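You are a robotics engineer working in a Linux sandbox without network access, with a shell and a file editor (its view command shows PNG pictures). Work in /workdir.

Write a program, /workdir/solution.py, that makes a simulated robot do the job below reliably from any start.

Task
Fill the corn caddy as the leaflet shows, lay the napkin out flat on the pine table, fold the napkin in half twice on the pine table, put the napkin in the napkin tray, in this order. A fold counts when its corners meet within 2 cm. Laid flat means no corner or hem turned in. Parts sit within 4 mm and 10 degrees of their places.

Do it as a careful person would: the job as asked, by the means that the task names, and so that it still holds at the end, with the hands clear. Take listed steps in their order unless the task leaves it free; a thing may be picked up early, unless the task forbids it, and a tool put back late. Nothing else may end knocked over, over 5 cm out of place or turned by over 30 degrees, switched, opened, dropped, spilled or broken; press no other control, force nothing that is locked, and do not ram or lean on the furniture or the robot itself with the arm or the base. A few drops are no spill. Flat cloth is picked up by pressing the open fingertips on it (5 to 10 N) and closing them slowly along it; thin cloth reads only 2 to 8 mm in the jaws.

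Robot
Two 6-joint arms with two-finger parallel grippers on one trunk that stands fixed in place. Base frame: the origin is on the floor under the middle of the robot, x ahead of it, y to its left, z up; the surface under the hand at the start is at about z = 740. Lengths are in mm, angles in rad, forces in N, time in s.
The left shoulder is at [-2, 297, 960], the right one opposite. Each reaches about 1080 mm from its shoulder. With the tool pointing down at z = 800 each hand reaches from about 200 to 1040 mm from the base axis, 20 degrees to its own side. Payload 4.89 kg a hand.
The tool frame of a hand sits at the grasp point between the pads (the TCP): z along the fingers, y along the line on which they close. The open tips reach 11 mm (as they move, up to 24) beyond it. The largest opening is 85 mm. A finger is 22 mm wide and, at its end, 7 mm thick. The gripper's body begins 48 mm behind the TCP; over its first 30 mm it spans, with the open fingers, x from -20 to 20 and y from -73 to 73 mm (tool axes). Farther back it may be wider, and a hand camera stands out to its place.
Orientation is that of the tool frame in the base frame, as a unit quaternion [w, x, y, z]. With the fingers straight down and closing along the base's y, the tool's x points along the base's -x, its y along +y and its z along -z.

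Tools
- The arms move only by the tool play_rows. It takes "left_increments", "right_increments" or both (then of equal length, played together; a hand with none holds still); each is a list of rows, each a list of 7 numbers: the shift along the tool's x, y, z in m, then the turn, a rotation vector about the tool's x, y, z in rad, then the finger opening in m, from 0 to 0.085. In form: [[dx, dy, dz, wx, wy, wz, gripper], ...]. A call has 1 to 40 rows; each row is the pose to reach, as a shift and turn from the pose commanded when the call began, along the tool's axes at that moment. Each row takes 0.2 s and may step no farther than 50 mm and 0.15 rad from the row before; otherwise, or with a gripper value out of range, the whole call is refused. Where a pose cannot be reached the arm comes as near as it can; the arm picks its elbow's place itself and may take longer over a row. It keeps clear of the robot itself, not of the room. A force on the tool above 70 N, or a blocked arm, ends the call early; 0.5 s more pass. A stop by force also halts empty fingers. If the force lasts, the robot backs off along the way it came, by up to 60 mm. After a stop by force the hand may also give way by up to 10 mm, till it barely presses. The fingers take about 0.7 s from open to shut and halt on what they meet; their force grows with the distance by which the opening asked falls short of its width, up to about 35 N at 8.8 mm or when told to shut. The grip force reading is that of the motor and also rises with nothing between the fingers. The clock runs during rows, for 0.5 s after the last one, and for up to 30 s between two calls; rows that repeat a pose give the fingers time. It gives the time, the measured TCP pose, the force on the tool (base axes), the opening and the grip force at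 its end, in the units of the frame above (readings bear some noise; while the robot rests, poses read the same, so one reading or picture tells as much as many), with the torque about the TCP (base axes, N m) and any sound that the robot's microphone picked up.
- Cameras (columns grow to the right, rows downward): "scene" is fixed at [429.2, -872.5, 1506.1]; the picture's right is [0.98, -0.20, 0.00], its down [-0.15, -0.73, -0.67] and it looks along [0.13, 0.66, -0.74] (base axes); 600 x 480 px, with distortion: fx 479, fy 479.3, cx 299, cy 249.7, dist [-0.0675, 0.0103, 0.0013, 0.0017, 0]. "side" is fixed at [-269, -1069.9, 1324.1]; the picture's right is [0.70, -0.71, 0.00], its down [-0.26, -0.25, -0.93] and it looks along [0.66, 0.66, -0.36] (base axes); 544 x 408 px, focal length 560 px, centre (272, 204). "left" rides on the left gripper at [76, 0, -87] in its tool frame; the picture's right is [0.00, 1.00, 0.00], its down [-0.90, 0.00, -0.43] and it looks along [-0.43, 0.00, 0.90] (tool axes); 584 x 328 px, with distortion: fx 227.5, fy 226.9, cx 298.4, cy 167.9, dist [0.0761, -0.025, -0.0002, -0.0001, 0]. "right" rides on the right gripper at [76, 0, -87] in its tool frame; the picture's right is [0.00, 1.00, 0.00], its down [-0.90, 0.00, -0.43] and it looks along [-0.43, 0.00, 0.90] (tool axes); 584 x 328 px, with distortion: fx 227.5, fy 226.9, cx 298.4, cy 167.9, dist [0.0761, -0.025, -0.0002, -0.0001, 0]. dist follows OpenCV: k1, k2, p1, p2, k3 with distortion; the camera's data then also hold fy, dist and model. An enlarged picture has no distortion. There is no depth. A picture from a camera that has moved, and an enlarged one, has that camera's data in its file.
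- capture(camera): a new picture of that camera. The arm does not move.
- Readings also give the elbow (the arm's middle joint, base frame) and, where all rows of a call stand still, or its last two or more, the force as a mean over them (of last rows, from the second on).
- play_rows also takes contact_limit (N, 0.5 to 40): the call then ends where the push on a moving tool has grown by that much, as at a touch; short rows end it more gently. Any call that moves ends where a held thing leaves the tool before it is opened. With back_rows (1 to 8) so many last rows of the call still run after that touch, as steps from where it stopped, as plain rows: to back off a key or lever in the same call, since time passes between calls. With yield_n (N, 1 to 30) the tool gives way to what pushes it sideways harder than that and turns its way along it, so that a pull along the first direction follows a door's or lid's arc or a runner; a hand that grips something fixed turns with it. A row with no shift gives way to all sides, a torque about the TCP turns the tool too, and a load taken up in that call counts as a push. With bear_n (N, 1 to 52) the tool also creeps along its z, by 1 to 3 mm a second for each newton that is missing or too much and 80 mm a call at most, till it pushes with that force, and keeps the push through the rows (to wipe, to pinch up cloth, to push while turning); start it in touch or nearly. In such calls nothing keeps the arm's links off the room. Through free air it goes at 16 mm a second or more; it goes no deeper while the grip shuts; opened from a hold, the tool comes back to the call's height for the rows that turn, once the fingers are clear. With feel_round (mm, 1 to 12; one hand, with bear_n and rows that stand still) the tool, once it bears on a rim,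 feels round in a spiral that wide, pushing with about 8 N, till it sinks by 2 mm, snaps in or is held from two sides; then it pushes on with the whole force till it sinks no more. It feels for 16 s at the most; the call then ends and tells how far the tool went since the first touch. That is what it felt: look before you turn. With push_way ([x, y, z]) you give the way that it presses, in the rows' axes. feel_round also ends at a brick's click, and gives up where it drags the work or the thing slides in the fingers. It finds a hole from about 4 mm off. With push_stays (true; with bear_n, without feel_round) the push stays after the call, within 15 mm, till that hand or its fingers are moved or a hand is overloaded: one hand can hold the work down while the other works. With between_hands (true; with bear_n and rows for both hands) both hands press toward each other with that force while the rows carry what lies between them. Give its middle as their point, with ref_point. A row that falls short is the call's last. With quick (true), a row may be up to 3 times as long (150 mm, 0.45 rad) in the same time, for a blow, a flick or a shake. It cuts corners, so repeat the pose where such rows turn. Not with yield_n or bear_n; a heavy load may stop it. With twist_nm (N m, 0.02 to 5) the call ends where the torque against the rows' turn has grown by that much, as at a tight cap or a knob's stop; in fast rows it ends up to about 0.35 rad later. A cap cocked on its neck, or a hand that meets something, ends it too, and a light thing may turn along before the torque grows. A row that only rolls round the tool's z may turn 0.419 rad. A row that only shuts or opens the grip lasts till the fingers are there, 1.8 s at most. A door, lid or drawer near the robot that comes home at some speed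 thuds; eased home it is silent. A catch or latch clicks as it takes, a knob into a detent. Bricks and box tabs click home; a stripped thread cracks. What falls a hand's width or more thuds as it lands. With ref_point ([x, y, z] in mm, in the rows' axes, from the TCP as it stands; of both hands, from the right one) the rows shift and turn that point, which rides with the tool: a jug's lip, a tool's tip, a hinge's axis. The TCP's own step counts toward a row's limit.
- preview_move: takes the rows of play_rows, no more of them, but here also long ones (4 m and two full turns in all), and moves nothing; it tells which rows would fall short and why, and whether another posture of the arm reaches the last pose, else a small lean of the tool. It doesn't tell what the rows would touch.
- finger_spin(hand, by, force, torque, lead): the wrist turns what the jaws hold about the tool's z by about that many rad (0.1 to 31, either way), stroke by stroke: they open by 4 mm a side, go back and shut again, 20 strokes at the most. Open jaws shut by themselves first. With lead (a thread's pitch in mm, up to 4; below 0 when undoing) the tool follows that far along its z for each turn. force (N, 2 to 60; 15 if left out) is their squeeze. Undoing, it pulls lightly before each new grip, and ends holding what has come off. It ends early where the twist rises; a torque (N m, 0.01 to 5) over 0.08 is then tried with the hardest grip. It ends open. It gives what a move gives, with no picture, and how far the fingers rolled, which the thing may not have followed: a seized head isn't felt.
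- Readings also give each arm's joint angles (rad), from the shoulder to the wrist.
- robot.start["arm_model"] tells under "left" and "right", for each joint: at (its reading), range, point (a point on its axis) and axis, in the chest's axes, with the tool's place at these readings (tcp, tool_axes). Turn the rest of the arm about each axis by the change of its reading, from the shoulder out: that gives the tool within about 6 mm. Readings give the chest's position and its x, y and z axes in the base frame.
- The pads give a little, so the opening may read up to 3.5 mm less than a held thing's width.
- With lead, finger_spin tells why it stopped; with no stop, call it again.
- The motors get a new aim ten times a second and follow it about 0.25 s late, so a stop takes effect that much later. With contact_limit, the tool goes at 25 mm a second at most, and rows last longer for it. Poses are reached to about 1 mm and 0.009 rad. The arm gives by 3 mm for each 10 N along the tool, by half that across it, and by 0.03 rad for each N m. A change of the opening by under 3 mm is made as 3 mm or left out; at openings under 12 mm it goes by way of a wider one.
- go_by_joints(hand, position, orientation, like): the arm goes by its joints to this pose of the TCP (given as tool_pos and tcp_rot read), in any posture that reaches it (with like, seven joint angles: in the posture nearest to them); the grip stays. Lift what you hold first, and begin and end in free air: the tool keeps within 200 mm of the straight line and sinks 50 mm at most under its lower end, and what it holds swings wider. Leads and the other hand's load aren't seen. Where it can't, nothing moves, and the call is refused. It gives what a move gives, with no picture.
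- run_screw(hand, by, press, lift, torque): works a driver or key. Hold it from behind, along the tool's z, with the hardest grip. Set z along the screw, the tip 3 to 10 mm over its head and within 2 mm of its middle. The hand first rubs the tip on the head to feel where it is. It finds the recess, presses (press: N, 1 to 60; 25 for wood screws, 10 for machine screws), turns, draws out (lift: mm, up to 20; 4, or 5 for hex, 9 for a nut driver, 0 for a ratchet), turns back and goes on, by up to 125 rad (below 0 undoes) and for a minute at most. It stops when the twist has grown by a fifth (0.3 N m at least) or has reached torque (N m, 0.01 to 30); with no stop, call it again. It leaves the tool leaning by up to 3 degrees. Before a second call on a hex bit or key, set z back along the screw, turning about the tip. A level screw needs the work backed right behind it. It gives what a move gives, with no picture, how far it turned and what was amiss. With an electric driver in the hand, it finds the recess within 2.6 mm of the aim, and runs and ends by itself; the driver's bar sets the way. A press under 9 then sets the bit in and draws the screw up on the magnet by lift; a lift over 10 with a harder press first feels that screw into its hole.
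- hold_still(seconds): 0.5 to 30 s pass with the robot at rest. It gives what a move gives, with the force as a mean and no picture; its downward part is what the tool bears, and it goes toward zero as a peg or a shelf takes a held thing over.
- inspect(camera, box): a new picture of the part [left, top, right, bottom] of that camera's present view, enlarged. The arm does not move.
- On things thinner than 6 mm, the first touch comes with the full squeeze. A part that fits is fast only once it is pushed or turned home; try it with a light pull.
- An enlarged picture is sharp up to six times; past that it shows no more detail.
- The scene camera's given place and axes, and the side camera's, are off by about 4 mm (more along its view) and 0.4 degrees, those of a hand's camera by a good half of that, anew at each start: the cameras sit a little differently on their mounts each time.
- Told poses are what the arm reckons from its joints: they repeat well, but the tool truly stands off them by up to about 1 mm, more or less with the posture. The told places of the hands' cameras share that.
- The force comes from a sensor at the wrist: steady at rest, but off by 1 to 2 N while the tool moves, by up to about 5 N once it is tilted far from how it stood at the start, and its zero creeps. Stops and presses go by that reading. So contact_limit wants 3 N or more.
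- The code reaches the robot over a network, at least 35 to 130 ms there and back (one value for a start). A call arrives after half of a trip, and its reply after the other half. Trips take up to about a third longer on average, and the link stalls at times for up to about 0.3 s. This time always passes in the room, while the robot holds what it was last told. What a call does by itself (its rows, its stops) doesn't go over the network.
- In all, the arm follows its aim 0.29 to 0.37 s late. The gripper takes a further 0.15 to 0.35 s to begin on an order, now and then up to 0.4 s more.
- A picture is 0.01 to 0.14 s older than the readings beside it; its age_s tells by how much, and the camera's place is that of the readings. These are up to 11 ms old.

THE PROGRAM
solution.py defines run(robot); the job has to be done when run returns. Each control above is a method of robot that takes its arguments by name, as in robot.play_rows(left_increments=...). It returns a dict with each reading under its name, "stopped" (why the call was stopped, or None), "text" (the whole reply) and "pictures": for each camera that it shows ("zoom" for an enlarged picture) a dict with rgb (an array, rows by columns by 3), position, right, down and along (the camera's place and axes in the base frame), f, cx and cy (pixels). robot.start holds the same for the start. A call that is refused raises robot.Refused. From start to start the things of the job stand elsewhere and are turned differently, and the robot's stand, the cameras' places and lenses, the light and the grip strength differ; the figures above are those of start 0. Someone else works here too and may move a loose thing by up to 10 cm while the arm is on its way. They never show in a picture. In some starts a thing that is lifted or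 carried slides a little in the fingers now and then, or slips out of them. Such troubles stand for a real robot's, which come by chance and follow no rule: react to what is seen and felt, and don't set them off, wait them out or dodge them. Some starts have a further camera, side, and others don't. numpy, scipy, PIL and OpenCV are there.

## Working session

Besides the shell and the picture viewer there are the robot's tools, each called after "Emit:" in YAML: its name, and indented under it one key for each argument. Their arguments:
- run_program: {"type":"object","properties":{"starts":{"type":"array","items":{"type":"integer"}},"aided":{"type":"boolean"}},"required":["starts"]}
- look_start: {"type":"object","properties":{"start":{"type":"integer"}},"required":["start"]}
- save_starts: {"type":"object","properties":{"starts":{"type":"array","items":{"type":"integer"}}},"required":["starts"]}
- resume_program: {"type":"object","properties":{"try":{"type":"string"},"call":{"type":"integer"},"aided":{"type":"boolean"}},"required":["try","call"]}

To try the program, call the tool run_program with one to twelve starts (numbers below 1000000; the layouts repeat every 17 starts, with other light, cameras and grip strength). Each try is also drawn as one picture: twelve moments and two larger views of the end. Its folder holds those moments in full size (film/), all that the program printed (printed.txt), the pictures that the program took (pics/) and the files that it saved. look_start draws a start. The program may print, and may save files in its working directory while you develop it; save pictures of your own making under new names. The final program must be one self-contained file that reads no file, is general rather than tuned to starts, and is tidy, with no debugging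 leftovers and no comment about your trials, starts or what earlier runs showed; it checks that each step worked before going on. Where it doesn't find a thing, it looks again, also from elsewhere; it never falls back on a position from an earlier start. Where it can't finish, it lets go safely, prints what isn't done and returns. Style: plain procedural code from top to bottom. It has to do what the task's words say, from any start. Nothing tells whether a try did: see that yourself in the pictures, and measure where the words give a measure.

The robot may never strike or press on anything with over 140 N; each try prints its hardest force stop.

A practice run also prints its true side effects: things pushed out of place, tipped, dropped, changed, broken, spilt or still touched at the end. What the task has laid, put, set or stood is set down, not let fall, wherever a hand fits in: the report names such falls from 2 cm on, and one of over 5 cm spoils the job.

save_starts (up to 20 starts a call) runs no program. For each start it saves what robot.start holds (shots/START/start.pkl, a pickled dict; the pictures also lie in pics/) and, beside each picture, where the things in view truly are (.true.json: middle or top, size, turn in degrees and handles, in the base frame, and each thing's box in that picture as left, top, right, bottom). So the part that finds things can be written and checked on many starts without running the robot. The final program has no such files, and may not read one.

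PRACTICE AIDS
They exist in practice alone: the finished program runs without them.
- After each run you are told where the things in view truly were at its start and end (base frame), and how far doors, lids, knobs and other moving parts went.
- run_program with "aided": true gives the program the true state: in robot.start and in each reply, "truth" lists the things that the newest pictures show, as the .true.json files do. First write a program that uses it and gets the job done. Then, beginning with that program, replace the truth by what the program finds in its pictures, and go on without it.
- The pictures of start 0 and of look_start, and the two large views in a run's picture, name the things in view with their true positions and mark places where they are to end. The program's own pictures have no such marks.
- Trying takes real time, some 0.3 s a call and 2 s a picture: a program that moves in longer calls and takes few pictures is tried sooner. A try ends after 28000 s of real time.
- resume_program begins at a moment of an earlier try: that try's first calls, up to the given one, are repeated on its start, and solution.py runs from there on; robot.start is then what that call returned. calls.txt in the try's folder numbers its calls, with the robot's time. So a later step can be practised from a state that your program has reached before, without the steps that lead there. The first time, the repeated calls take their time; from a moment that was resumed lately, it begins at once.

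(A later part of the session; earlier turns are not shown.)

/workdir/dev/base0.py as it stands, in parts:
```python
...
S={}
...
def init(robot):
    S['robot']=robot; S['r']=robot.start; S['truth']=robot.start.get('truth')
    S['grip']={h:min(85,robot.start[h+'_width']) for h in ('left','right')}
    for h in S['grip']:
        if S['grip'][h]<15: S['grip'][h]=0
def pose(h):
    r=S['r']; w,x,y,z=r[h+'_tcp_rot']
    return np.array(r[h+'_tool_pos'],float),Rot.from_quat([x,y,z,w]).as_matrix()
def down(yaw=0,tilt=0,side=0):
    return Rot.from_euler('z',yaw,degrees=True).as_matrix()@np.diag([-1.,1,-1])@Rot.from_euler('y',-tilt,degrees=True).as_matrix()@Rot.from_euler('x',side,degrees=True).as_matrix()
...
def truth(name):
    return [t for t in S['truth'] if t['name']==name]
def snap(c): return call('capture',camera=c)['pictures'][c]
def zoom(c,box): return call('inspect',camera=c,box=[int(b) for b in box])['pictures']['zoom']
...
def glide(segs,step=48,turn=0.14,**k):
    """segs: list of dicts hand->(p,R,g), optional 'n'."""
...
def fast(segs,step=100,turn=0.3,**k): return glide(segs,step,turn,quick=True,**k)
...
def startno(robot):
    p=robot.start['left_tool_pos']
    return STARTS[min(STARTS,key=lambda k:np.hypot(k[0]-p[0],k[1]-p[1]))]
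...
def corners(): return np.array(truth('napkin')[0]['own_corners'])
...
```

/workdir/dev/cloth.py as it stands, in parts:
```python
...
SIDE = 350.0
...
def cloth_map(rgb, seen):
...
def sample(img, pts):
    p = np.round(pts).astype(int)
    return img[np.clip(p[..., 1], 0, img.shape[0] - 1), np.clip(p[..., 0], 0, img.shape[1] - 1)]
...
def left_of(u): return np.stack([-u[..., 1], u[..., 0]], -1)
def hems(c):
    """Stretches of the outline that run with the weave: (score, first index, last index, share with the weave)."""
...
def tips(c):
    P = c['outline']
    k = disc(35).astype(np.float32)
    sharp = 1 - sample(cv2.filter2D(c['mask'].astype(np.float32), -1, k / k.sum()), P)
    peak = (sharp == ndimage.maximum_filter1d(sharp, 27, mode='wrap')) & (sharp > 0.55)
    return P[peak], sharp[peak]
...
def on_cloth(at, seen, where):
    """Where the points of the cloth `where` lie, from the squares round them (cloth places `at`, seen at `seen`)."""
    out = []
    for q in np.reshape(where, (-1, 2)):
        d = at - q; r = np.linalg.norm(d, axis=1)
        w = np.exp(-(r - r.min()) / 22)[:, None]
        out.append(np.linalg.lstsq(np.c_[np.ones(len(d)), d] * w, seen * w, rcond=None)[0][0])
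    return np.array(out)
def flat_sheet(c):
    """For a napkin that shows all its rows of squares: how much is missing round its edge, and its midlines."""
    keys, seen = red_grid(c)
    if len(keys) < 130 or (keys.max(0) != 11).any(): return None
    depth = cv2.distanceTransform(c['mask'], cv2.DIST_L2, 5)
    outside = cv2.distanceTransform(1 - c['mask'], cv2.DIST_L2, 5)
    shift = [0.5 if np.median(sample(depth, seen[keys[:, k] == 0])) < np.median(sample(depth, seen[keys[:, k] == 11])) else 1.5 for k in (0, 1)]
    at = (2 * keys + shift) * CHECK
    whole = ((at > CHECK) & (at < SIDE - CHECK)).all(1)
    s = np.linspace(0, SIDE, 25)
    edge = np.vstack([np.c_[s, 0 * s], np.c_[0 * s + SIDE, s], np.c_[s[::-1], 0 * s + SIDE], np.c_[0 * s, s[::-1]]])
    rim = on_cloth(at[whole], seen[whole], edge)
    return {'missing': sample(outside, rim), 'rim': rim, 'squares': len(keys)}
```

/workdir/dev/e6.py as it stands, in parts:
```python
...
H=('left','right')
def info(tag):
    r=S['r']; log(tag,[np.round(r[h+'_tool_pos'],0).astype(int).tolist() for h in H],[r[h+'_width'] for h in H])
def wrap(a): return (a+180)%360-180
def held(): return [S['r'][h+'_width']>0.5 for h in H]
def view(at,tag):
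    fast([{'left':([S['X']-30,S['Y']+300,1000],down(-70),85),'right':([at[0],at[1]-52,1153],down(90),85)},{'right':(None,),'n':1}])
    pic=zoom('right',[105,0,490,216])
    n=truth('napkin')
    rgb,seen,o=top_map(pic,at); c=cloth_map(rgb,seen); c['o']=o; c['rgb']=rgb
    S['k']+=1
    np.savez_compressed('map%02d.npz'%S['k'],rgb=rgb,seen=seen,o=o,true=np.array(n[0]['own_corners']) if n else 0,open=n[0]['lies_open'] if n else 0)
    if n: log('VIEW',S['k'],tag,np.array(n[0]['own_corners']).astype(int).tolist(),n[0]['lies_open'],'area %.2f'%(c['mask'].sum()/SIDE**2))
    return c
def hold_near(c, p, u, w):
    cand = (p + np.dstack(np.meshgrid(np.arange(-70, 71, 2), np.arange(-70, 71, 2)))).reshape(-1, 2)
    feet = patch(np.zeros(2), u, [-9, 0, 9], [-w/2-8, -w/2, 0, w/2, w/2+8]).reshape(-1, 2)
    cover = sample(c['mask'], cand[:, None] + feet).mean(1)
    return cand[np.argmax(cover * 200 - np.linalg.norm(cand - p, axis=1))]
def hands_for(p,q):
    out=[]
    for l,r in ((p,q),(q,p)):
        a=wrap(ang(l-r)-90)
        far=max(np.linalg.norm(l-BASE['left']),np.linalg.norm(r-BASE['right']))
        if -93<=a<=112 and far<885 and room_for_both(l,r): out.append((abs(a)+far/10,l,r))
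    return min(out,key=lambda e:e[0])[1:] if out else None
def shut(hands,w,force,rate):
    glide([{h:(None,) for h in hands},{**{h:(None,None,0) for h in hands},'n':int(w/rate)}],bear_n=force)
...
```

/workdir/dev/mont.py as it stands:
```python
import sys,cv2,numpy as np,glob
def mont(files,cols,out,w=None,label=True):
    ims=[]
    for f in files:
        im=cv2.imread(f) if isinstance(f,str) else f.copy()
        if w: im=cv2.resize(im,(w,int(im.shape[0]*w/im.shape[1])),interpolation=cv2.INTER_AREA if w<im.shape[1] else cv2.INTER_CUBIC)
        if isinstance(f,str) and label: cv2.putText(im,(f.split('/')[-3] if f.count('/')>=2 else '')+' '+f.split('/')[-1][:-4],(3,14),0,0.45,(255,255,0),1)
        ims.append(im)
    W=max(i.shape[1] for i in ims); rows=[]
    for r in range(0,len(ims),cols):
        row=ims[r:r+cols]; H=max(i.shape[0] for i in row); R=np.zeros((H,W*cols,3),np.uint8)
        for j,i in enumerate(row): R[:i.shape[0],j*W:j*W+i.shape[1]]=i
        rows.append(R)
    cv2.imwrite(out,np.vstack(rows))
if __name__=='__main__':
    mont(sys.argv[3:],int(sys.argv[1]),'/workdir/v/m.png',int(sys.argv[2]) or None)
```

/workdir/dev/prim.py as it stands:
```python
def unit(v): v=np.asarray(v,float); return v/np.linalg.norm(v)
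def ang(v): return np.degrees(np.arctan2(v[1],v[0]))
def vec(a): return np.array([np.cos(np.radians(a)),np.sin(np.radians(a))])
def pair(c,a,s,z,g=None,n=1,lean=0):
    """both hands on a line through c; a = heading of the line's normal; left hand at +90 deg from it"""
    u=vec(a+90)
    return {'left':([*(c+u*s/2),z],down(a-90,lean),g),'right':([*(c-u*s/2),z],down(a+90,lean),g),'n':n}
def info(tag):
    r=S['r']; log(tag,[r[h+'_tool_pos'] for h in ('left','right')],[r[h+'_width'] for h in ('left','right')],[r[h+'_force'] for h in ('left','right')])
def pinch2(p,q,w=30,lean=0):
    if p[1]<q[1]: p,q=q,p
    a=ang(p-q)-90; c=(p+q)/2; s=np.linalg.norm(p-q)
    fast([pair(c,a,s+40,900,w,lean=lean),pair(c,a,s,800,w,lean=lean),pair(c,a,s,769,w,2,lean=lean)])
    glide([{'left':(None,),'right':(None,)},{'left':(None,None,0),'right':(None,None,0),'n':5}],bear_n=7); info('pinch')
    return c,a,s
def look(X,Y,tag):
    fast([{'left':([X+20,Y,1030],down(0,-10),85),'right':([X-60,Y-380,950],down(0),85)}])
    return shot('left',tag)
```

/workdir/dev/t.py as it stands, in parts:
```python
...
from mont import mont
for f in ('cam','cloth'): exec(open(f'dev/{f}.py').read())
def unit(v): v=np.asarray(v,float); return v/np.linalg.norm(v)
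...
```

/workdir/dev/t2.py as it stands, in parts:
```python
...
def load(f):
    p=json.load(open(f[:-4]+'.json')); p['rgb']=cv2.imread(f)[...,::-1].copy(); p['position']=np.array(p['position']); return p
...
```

View /workdir/v/m.png

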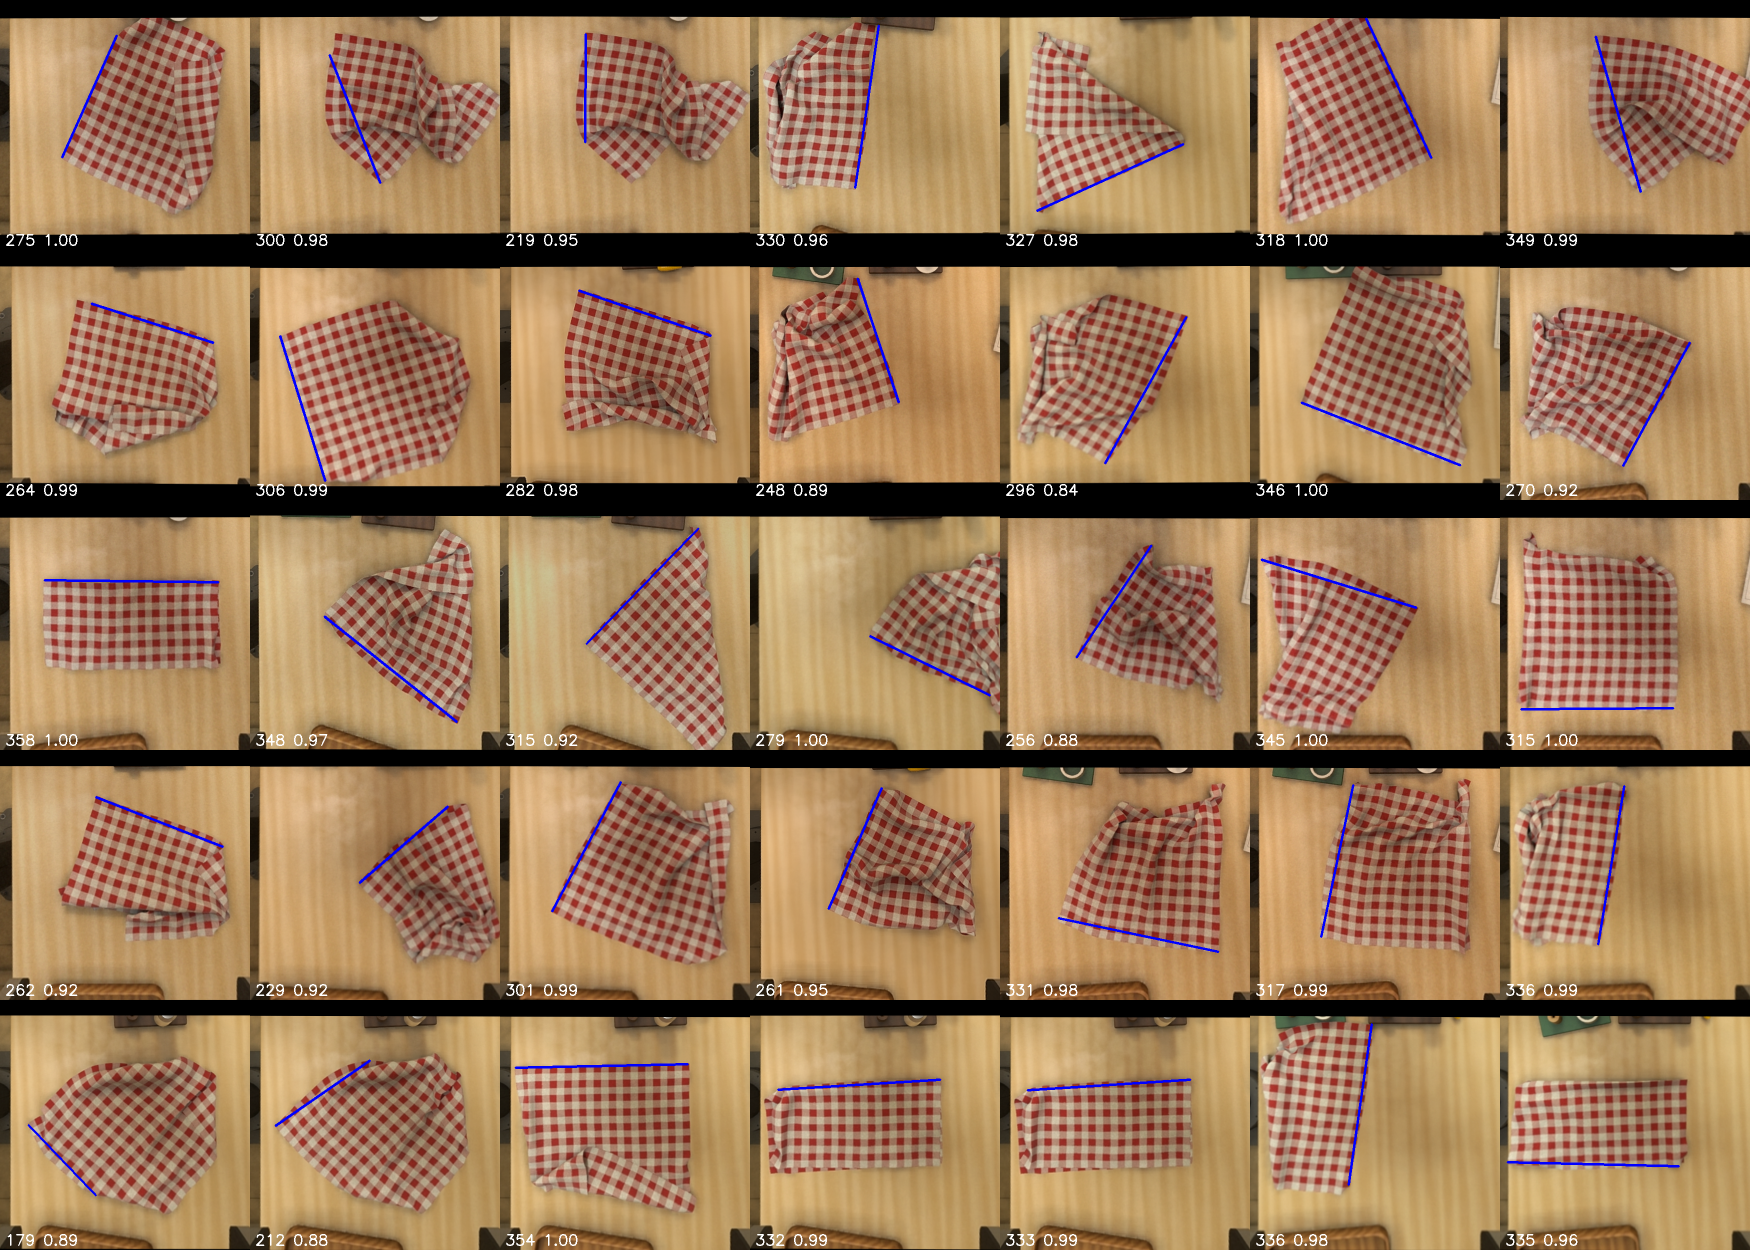

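```bash
cd /workdir; cat > dev/flatview.py <<'E'
import numpy as np,cv2,sys,glob
sys.path.insert(0,'dev')
from mont import mont
for f in ('cam','cloth'): exec(open(f'dev/{f}.py').read())
def unit(v): v=np.asarray(v,float); return v/np.linalg.norm(v)
def vec(a): return np.array([np.cos(np.radians(a)),np.sin(np.radians(a))])
ims=[]
for f in sys.argv[3:]:
    d=np.load(f)
    if d['open']<0.88: continue
    c=cloth_map(d['rgb'],d['seen']); fs=flat_sheet(c)
    im=np.ascontiguousarray(d['rgb'][...,::-1]); im=np.uint8(np.clip(im*(200/np.percentile(im,95)),0,255))
    if fs:
        for p,m in zip(fs['rim'],fs['missing']): cv2.circle(im,tuple(np.round(p).astype(int)),2,(255,0,0) if m>8 else (0,160,0),-1)
    ce=c['outline'].mean(0).astype(int); im=cv2.getRectSubPix(im,(420,420),tuple(map(float,ce)))
    cv2.putText(im,'%s %.2f %s'%(f[5:-4].replace('_start',' ').replace('/map',':'),d['open'],fs and round(float(fs['missing'].max()))),(5,15),0,.6,(0,0,0),2)
    ims.append(im)
mont(ims,int(sys.argv[1]),'v/m.png',int(sys.argv[2]))
E
python3 dev/flatview.py 3 560 runs/008_start{0,12}/map0[34].npz runs/008_start2/map0[34].npz runs/009_start0/map04.npz runs/009_start7/map04.npz
```

```text
(no output)
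```

View /workdir/v/m.png

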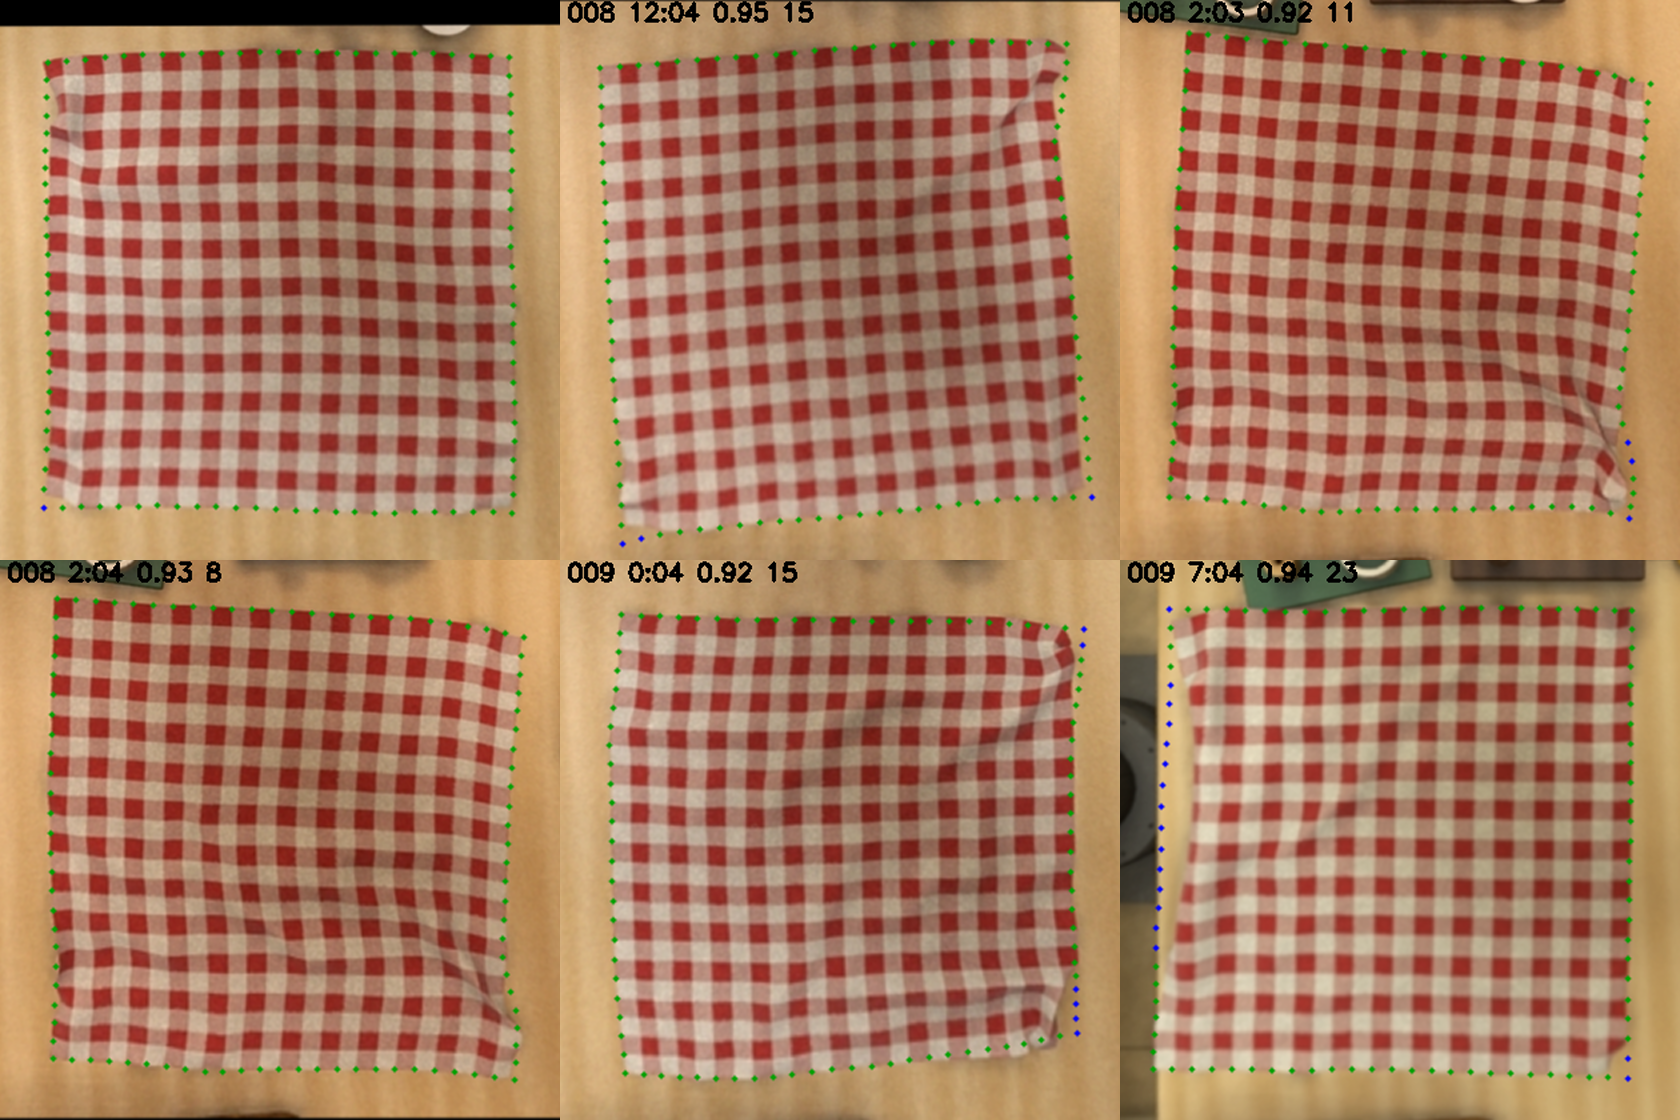

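```bash
cd /workdir; python3 - <<'E'
s=open('dev/cloth.py').read()
s=s.replace("""    return {'missing': sample(outside, rim), 'rim': rim, 'squares': len(keys)}""","""    half, near, far = SIDE / 2, 14, SIDE - 14
    mids = on_cloth(at[whole], seen[whole], [(near, half), (far, half), (half, near), (half, far)])
    return {'missing': sample(outside, rim), 'rim': rim, 'midlines': mids.reshape(2, 2, 2)}""")
s+='''
def box_of(c):
    """The corners of the four straight sides that fit the outline."""
    P = c['outline']
    box = cv2.boxPoints(cv2.minAreaRect(P.astype(np.float32))).astype(float)
    lines = []
    for a, b in zip(box, np.roll(box, -1, 0)):
        u = unit(b - a); t, off = (P - a) @ u, np.abs((P - a) @ left_of(u))
        side = P[(t > 15) & (t < np.linalg.norm(b - a) - 15) & (off < 35)]
        fit = cv2.fitLine(np.float32(side if len(side) > 8 else [a, b]), cv2.DIST_HUBER, 0, 0.01, 0.01).ravel()
        lines.append((left_of(fit[:2]), left_of(fit[:2]) @ fit[2:]))
    return np.array([np.linalg.lstsq(np.array([lines[k - 1][0], lines[k][0]]), [lines[k - 1][1], lines[k][1]], rcond=None)[0] for k in range(4)])
def room_for_both(p, q):
    wl = p + 100 * unit(np.array([60, 290]) - p); wr = q + 100 * unit(np.array([60, -290]) - q)
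    return min(np.linalg.norm(a - b) for a in (p, wl) for b in (q, wr)) > 128
'''
open('dev/cloth.py','w').write(s)
e=open('dev/e6.py').read()
head=e[:e.index('def shut(')]
head=head.replace("cover * 200","cover * 120").replace("[-9, 0, 9], [-w/2-8, -w/2, 0, w/2, w/2+8]","[-8, 0, 8], [-w/2-5, -w/2, 0, w/2, w/2+5]").replace("np.arange(-70, 71, 2), np.arange(-70, 71, 2)","np.arange(-50, 51, 1.5), np.arange(-50, 51, 1.5)")
head=head.replace("    if n: log('VIEW'","    fs=c['flat']=flat_sheet(c) if c['mask'].sum()>.8*SIDE**2 else None\n    if n: log('VIEW'").replace("'area %.2f'%(c['mask'].sum()/SIDE**2))","'miss',fs and '/'.join(str(round(m.max())) for m in fs['missing'].reshape(4,-1)))")
body='''
def shut(hands,w,force=8):
    glide([{h:(None,) for h in hands},{**{h:(None,None,0) for h in hands},'n':int(w/4.5)}],bear_n=force)
def pinch_pair(l,r,w,tag,retry_dirs,z=769):
    a=wrap(ang(l-r)-90); c=(l+r)/2; s=np.linalg.norm(l-r)
    fast([pair(c,a,max(s,240),900,w),pair(c,a,s,830,w),pair(c,a,s,z,w,2)])
    if max(np.linalg.norm(pose(h)[0][:2]-p) for h,p in zip(H,(l,r)))>6:
        info('SHORT'); fast([pair(c,a,max(s,240),900,w)]); return None
    shut(H,w); info('pinch '+tag)
    for k in (1,2,3):
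        miss=[i for i in (0,1) if not held()[i]]
        if not miss: break
        at={H[i]:(l,r)[i]+retry_dirs[i]*k for i in miss}; w2=w+6*k
        glide([{h:([*p,z+12],) for h,p in at.items()},{**{h:(None,None,w2) for h in at},'n':3},{**{h:([*p,z],) for h,p in at.items()},'n':2}])
        shut(list(at),w2,10); info('retry')
    l,r=[pose(h)[0][:2] for h in H]
    return (l+r)/2,wrap(ang(l-r)-90),np.linalg.norm(l-r)
def go(segs,**k):
    r=glide(segs,**k)
    return not r['stopped'] and all(held())
def let_go():
    glide([{**{h:(None,None,50) for h in H},'n':3},{h:(pose(h)[0]+[0,0,100],) for h in H}])
def bail():
    info('LOST'); hs=[h for h,k in zip(H,held()) if k]
    if hs and pose(hs[0])[0][2]>850:
        h=hs[0]; o=H[1-H.index(h)]; sg=1 if h=='left' else -1
        X,Y=S['X'],S['Y']
        fast([{o:([X-30,Y-sg*330,1080],down(sg*70),85),h:([X-130,Y,1200],down(-sg*90))}])
        glide([{h:([X+200,Y,790],)},{h:([X+210,Y,770],)}])
    elif hs:
        glide([{h:([*pose(h)[0][:2],770],) for h in hs}])
    let_go()
def spread(l,r,w,inside,kind):
    E,Y=S['E'],S['Y']
    u=unit(l-r); n=np.array([u[1],-u[0]]); n=n*np.sign((inside-l)@n)
    got=pinch_pair(l,r,w,kind,(n*3-u*4,n*3+u*4))
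    if got is None: return None
    c,a,s=got
    if not all(held()): bail(); return None
    way=1 if n@vec(a)>0 else -1
    P=lambda x:np.array([x,Y])
    if kind=='tips': top=1190; x0,x1=(E+340,E+20) if way>0 else (E+30,E+400)
    else: top=1125; x0,x1=(E+410,E+40) if way>0 else (E+40,E+410)
    mid=c+n*90; mid[0]=np.clip(mid[0],E+30,E+370)
    if not go([pair(c+n*20,a,s-4,830,n=2),pair(mid,a*.7,s-4,1060),pair(P(x0),0,max(s-6,150),top)],step=70,turn=.22,quick=True): bail(); return None
    if kind=='tips':
        glide([pair(P(x0),0,345,top)],contact_limit=3); info('stretch')
        s=np.linalg.norm(pose('left')[0]-pose('right')[0])-8
        if not all(held()): bail(); return None
    s-=2; V=S['R']
    segs=[pair(P(x0),0,s,min(top,1150)-15,n=2),pair(P(x1+way*35),0,s,795)]
    if V==0: segs+=[pair(P(x1),0,s,768,n=2)]; x,z=x1,768
    if V==1: segs+=[pair(P(x1),0,s,786,n=2)]; x,z=x1,786
    if V==2: segs+=[pair(P(x1-way*8),0,s,790,n=2),pair(P(x1+way*8),0,s,770,n=3)]; x,z=x1+way*8,770
    if not go(segs): bail(); return None
    glide([pair(P(x),0,s,z,w+10,3),pair(P(x),0,s,z,w+10,1),pair(P(x),0,s,860,w+10,2)])
    return way
def pull(c,way):
    """drag by the free corners so that the held hem unrolls"""
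    box=box_of(c)+c['o']; cen=box.mean(0)
    ends=box[np.argsort(-way*box[:,0])[:2]]; lr=hands_for(*[p+unit(cen-p)*28 for p in ends])
    if not lr: return
    l,r=lr; a=wrap(ang(l-r)-90); m=(l+r)/2; s=np.linalg.norm(l-r); d=np.array([way*50.,0])
    fast([pair(m,a,s,900,0),pair(m,a,s,830,0),pair(m,a,s,769,0,2)])
    glide([{h:(None,) for h in H},{**{h:(pose(h)[0]+[*(d+vec(a+90)*k*7),0],) for h,k in zip(H,(1,-1))},'n':5}],bear_n=5)
    fast([{h:(pose(h)[0]+[0,0,90],) for h in H}])
def choose(c,way):
    o=c['o']; cen=np.array(ndimage.center_of_mass(c['mask']))[::-1]; P=c['outline']
    area=c['mask'].sum()/SIDE**2
    if area>0.33:
        best=None
        for sc,i,j,fit in hems(c):
            a,b=P[i],P[j]; u=unit(b-a); n=left_of(u); d=np.linalg.norm(b-a)
            if way is not None and n[0]*way>0.7: sc*=0.6
            if abs(u[1])<0.6: sc*=0.93
            if best is not None and sc<=best[0]: continue
            w=33 if d>270 else 44
            p,q=hold_near(c,a+12*u+(w/2+6)*n,u,w),hold_near(c,b-12*u+(w/2+6)*n,u,w)
            lr=hands_for(p+o,q+o)
            if lr: best=(sc,lr,d,fit,w)
        if best and best[0]>120:
            log('hem',round(best[0]),round(best[2]),round(best[3],2)); return *best[1],best[4],cen+o,'hem' if best[2]>315 and best[3]>.9 else 'tips'
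    T,sh=tips(c); best=None; w=48
    for i in range(len(T)):
        for j in range(i):
            if np.linalg.norm(T[i]-T[j])<140: continue
            u=unit(T[i]-T[j]); n=np.array([-u[1],u[0]]); n*=np.sign((cen-T[i])@n)
            p,q=hold_near(c,T[i],u,w),hold_near(c,T[j],u,w)
            lr=hands_for(p+o,q+o)
            if not lr: continue
            bulge=-((c['outline']-T[i])@n).min()
            sc=sh[i]+sh[j]-bulge/200+np.random.rand()*.05
            if best is None or sc>best[0]: best=(sc,lr,bulge)
    log('tips',len(T),best and (round(float(best[0]),2),round(best[2])))
    return *best[1],w,cen+o,'tips'
def gaps(tag,c=None):
    k=corners()[:,:2]; log('GAPS',tag,[round(float(np.linalg.norm(k[i]-k[j]))) for i,j in ((0,1),(2,3),(1,2),(3,0),(0,2),(1,3))])
    if c: b=box_of(c); log('box',np.linalg.norm(b-np.roll(b,1,0),axis=1).round().astype(int).tolist())
def fold(p,q,half,axis,tag):
    lr=hands_for(p,q)
    if not lr: log('no hands',p.round(),q.round()); return False
    u=unit(lr[0]-lr[1])*(0 if axis else 4)
    got=pinch_pair(*lr,36,tag,(-u,u))
    if got is None: return False
    m,a,s=got
    if not all(held()): bail(); return False
    mid=np.array([S['E']+215,S['Y']]); a2=0 if axis==1 else 90*np.sign(a); n=vec(a2)
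    st=mid+n*(half/2+25); en=st-n*(half+20)
    if not go([pair(m,a,s,800),pair(m,a,s,765+half+10),pair(st,a2,s,765+half+15,n=2),pair(st,a2,s,765+half+15,n=2),pair(en+n*25,a2,s,785),pair(en,a2,s,770,n=2)]): bail(); return False
    info('laid')
    glide([pair(en,a2,s,770,26,3),pair(en,a2,s,770,26),pair(en,a2,s,860,26,2)])
    return True
def to_tray(c):
    quad=box_of(c)+c['o']; cen=quad.mean(0)
    p,q=quad[np.argsort(quad[:,0])[:2]]; u=unit(q-p); n=np.array([u[1],-u[0]]); n*=np.sign(n[0])
    d=(np.linalg.norm(p-q)-140)/2; w,ins=[(44,26),(44,12)][S['T']]
    lr=hands_for(p+u*d+n*ins,q-u*d+n*ins)
    if not lr: log('no hands',p,q); return False
    got=pinch_pair(*lr,w,'tray',(n*4,n*4),771)
    if got is None: return False
    m,a,s=got
    if not all(held()): bail(); return False
    T=S['tray']; a2=wrap(T['yaw']+90); n2=vec(a2); t=np.array(T['top'][:2])
    st=t+n2*100; en=t-n2*75
    if not go([pair(m+n*20,a,s,820),pair(m+n*70,a,s,975),pair(st,a2,s,975),pair(st,a2,s,965,n=2)]): bail(); return False
    info('hang'); snap('scene')
    if not go([pair(st-n2*25,a2,s,925),pair(en+n2*25,a2,s,796),pair(en,a2,s,778,n=2)]): info('LOST')
    glide([pair(en,a2,s,778,24,3),pair(en,a2,s,778,24),pair(en,a2,s,880,24,2)])
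    fast([{'right':([S['X'],S['Y']-200,1000],down(90),85),'left':([t[0],t[1]+52,1050],down(-90),85)},{'left':(None,),'n':1}])
    zoom('left',[105,0,490,216]); gaps('tray')
def run(robot):
    init(robot); no=startno(robot); t0=time.time(); S['k']=0
    i=[0,2,3,6,7,8,10,11,12,13,14,16].index(no)
    S['R']=i%3; S['T']=(i//3)%2; log('R',S['R'],'T',S['T'])
    T=truth('pine table')[0]['top']; S['E']=T[0]-395
    b=truth('seasoning board')[0]
    fast([{'left':([S['E']+230,T[1]+480,1100],down(-90),85),'right':([S['E']+230,T[1]-180,1100],down(90),85)},{'right':(None,),'n':1}])
    snap('right'); snap('left')
    tr=[t for t in truth('napkin tray') if 'top' in t]; S['tray']=tr[0]
    y1=(tr[0]['top'][1]-110*(abs(np.cos(np.radians(tr[0]['yaw'])))+abs(np.sin(np.radians(tr[0]['yaw']))))-8)
    S['Y']=(b['centre'][1]+120+y1)/2; S['X']=S['E']+230
    at=np.array([S['X'],S['Y']]); way=None; pulled=True
    while True:
        c=view(at,'pass'); fs=c['flat']
        if (fs and fs['missing'].max()<=11) or time.time()-t0>1000: break
        if not pulled and c['mask'].sum()>.86*SIDE**2: log('pull'); pull(c,way); pulled=True; continue
        way=spread(*choose(c,way)); pulled=way is None
    if fs and fs['missing'].max()<=25:
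        line=max(fs['midlines'],key=lambda m:abs(m[0,0]-m[1,0]))+c['o']
        ok=fold(*line,175,0,'f1'); c=view(at,'fold1'); gaps('f1',c)
        if ok:
            b=box_of(c)+c['o']; mids=(b+np.roll(b,1,0))/2
            k=int(np.linalg.norm(mids[0]-mids[2])>np.linalg.norm(mids[1]-mids[3])); m=(mids[k]+mids[k+2])/2; u=unit(mids[k]-mids[k+2])
            ok=fold(m+71*u,m-71*u,175,1,'f2'); c=view(at,'fold2'); gaps('f2',c)
            if ok: to_tray(c)
    log('real',round(time.time()-t0))
'''
open('dev/e7.py','w').write(head+body)
E
cat dev/base0.py dev/cam.py dev/prim.py dev/cloth.py dev/e7.py > solution.py; cat > dev/t2.py <<'E'
import glob
exec(open('solution.py').read())
def log(*a): print(*a,end=' | ')
S.update(E=353,Y=-60)
for f in sorted(glob.glob('runs/009_start*/map*.npz'))[::2]:
    d=np.load(f); c=cloth_map(d['rgb'],d['seen']); c['o']=d['o']; t=time.time()
    r=choose(c,None); b=box_of(c); print(r[2],r[4],round(time.time()-t,1),end='; ')
E
python3 dev/t2.py
```

```text
tips 10 (1.43, 7) | 48 tips 0.1; hem 271 280 0.92 | 33 tips 0.0; hem 334 347 1.0 | 33 hem 0.0; tips 7 (1.3, 10) | 48 tips 0.0; hem 349 338 0.97 | 33 hem 0.0; hem 315 321 0.92 | 33 hem 0.0; tips 9 (1.38, 23) | 48 tips 0.1; tips 10 (1.4, 0) | 48 tips 0.1; hem 257 268 0.88 | 44 tips 0.0; hem 355 352 0.99 | 33 hem 0.0; tips 6 (1.19, 14) | 48 tips 0.0; hem 323 319 0.98 | 33 hem 0.0; tips 7 (1.21, 26) | 48 tips 0.0; hem 157 238 0.67 | 44 tips 0.0; tips 8 (1.28, 4) | 48 tips 0.0; hem 261 263 0.95 | 44 tips 0.0; hem 352 343 0.99 | 33 hem 0.0; hem 358 350 1.0 | 33 hem 0.0; tips 10 (1.47, 1) | 48 tips 0.1; hem 318 309 0.99 | 33 tips 0.0; hem 336 321 0.99 | 33 hem 0.0; hem 355 345 0.98 | 33 hem 0.0; tips 8 (1.2, 15) | 48 tips 0.0; hem 198 229 0.88 | 44 tips 0.0; hem 350 344 1.0 | 33 hem 0.0; hem 310 326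 0.99 | 33 hem 0.0; hem 336 324 0.98 | 33 hem 0.0; hem 332 318 1.0 | 33 hem 0.0; hem 313 341 0.96 | 33 hem 0.0; hem 192 205 0.88 | 44 tips 0.0; hem 308 327 0.99 | 33 hem 0.0; 
```

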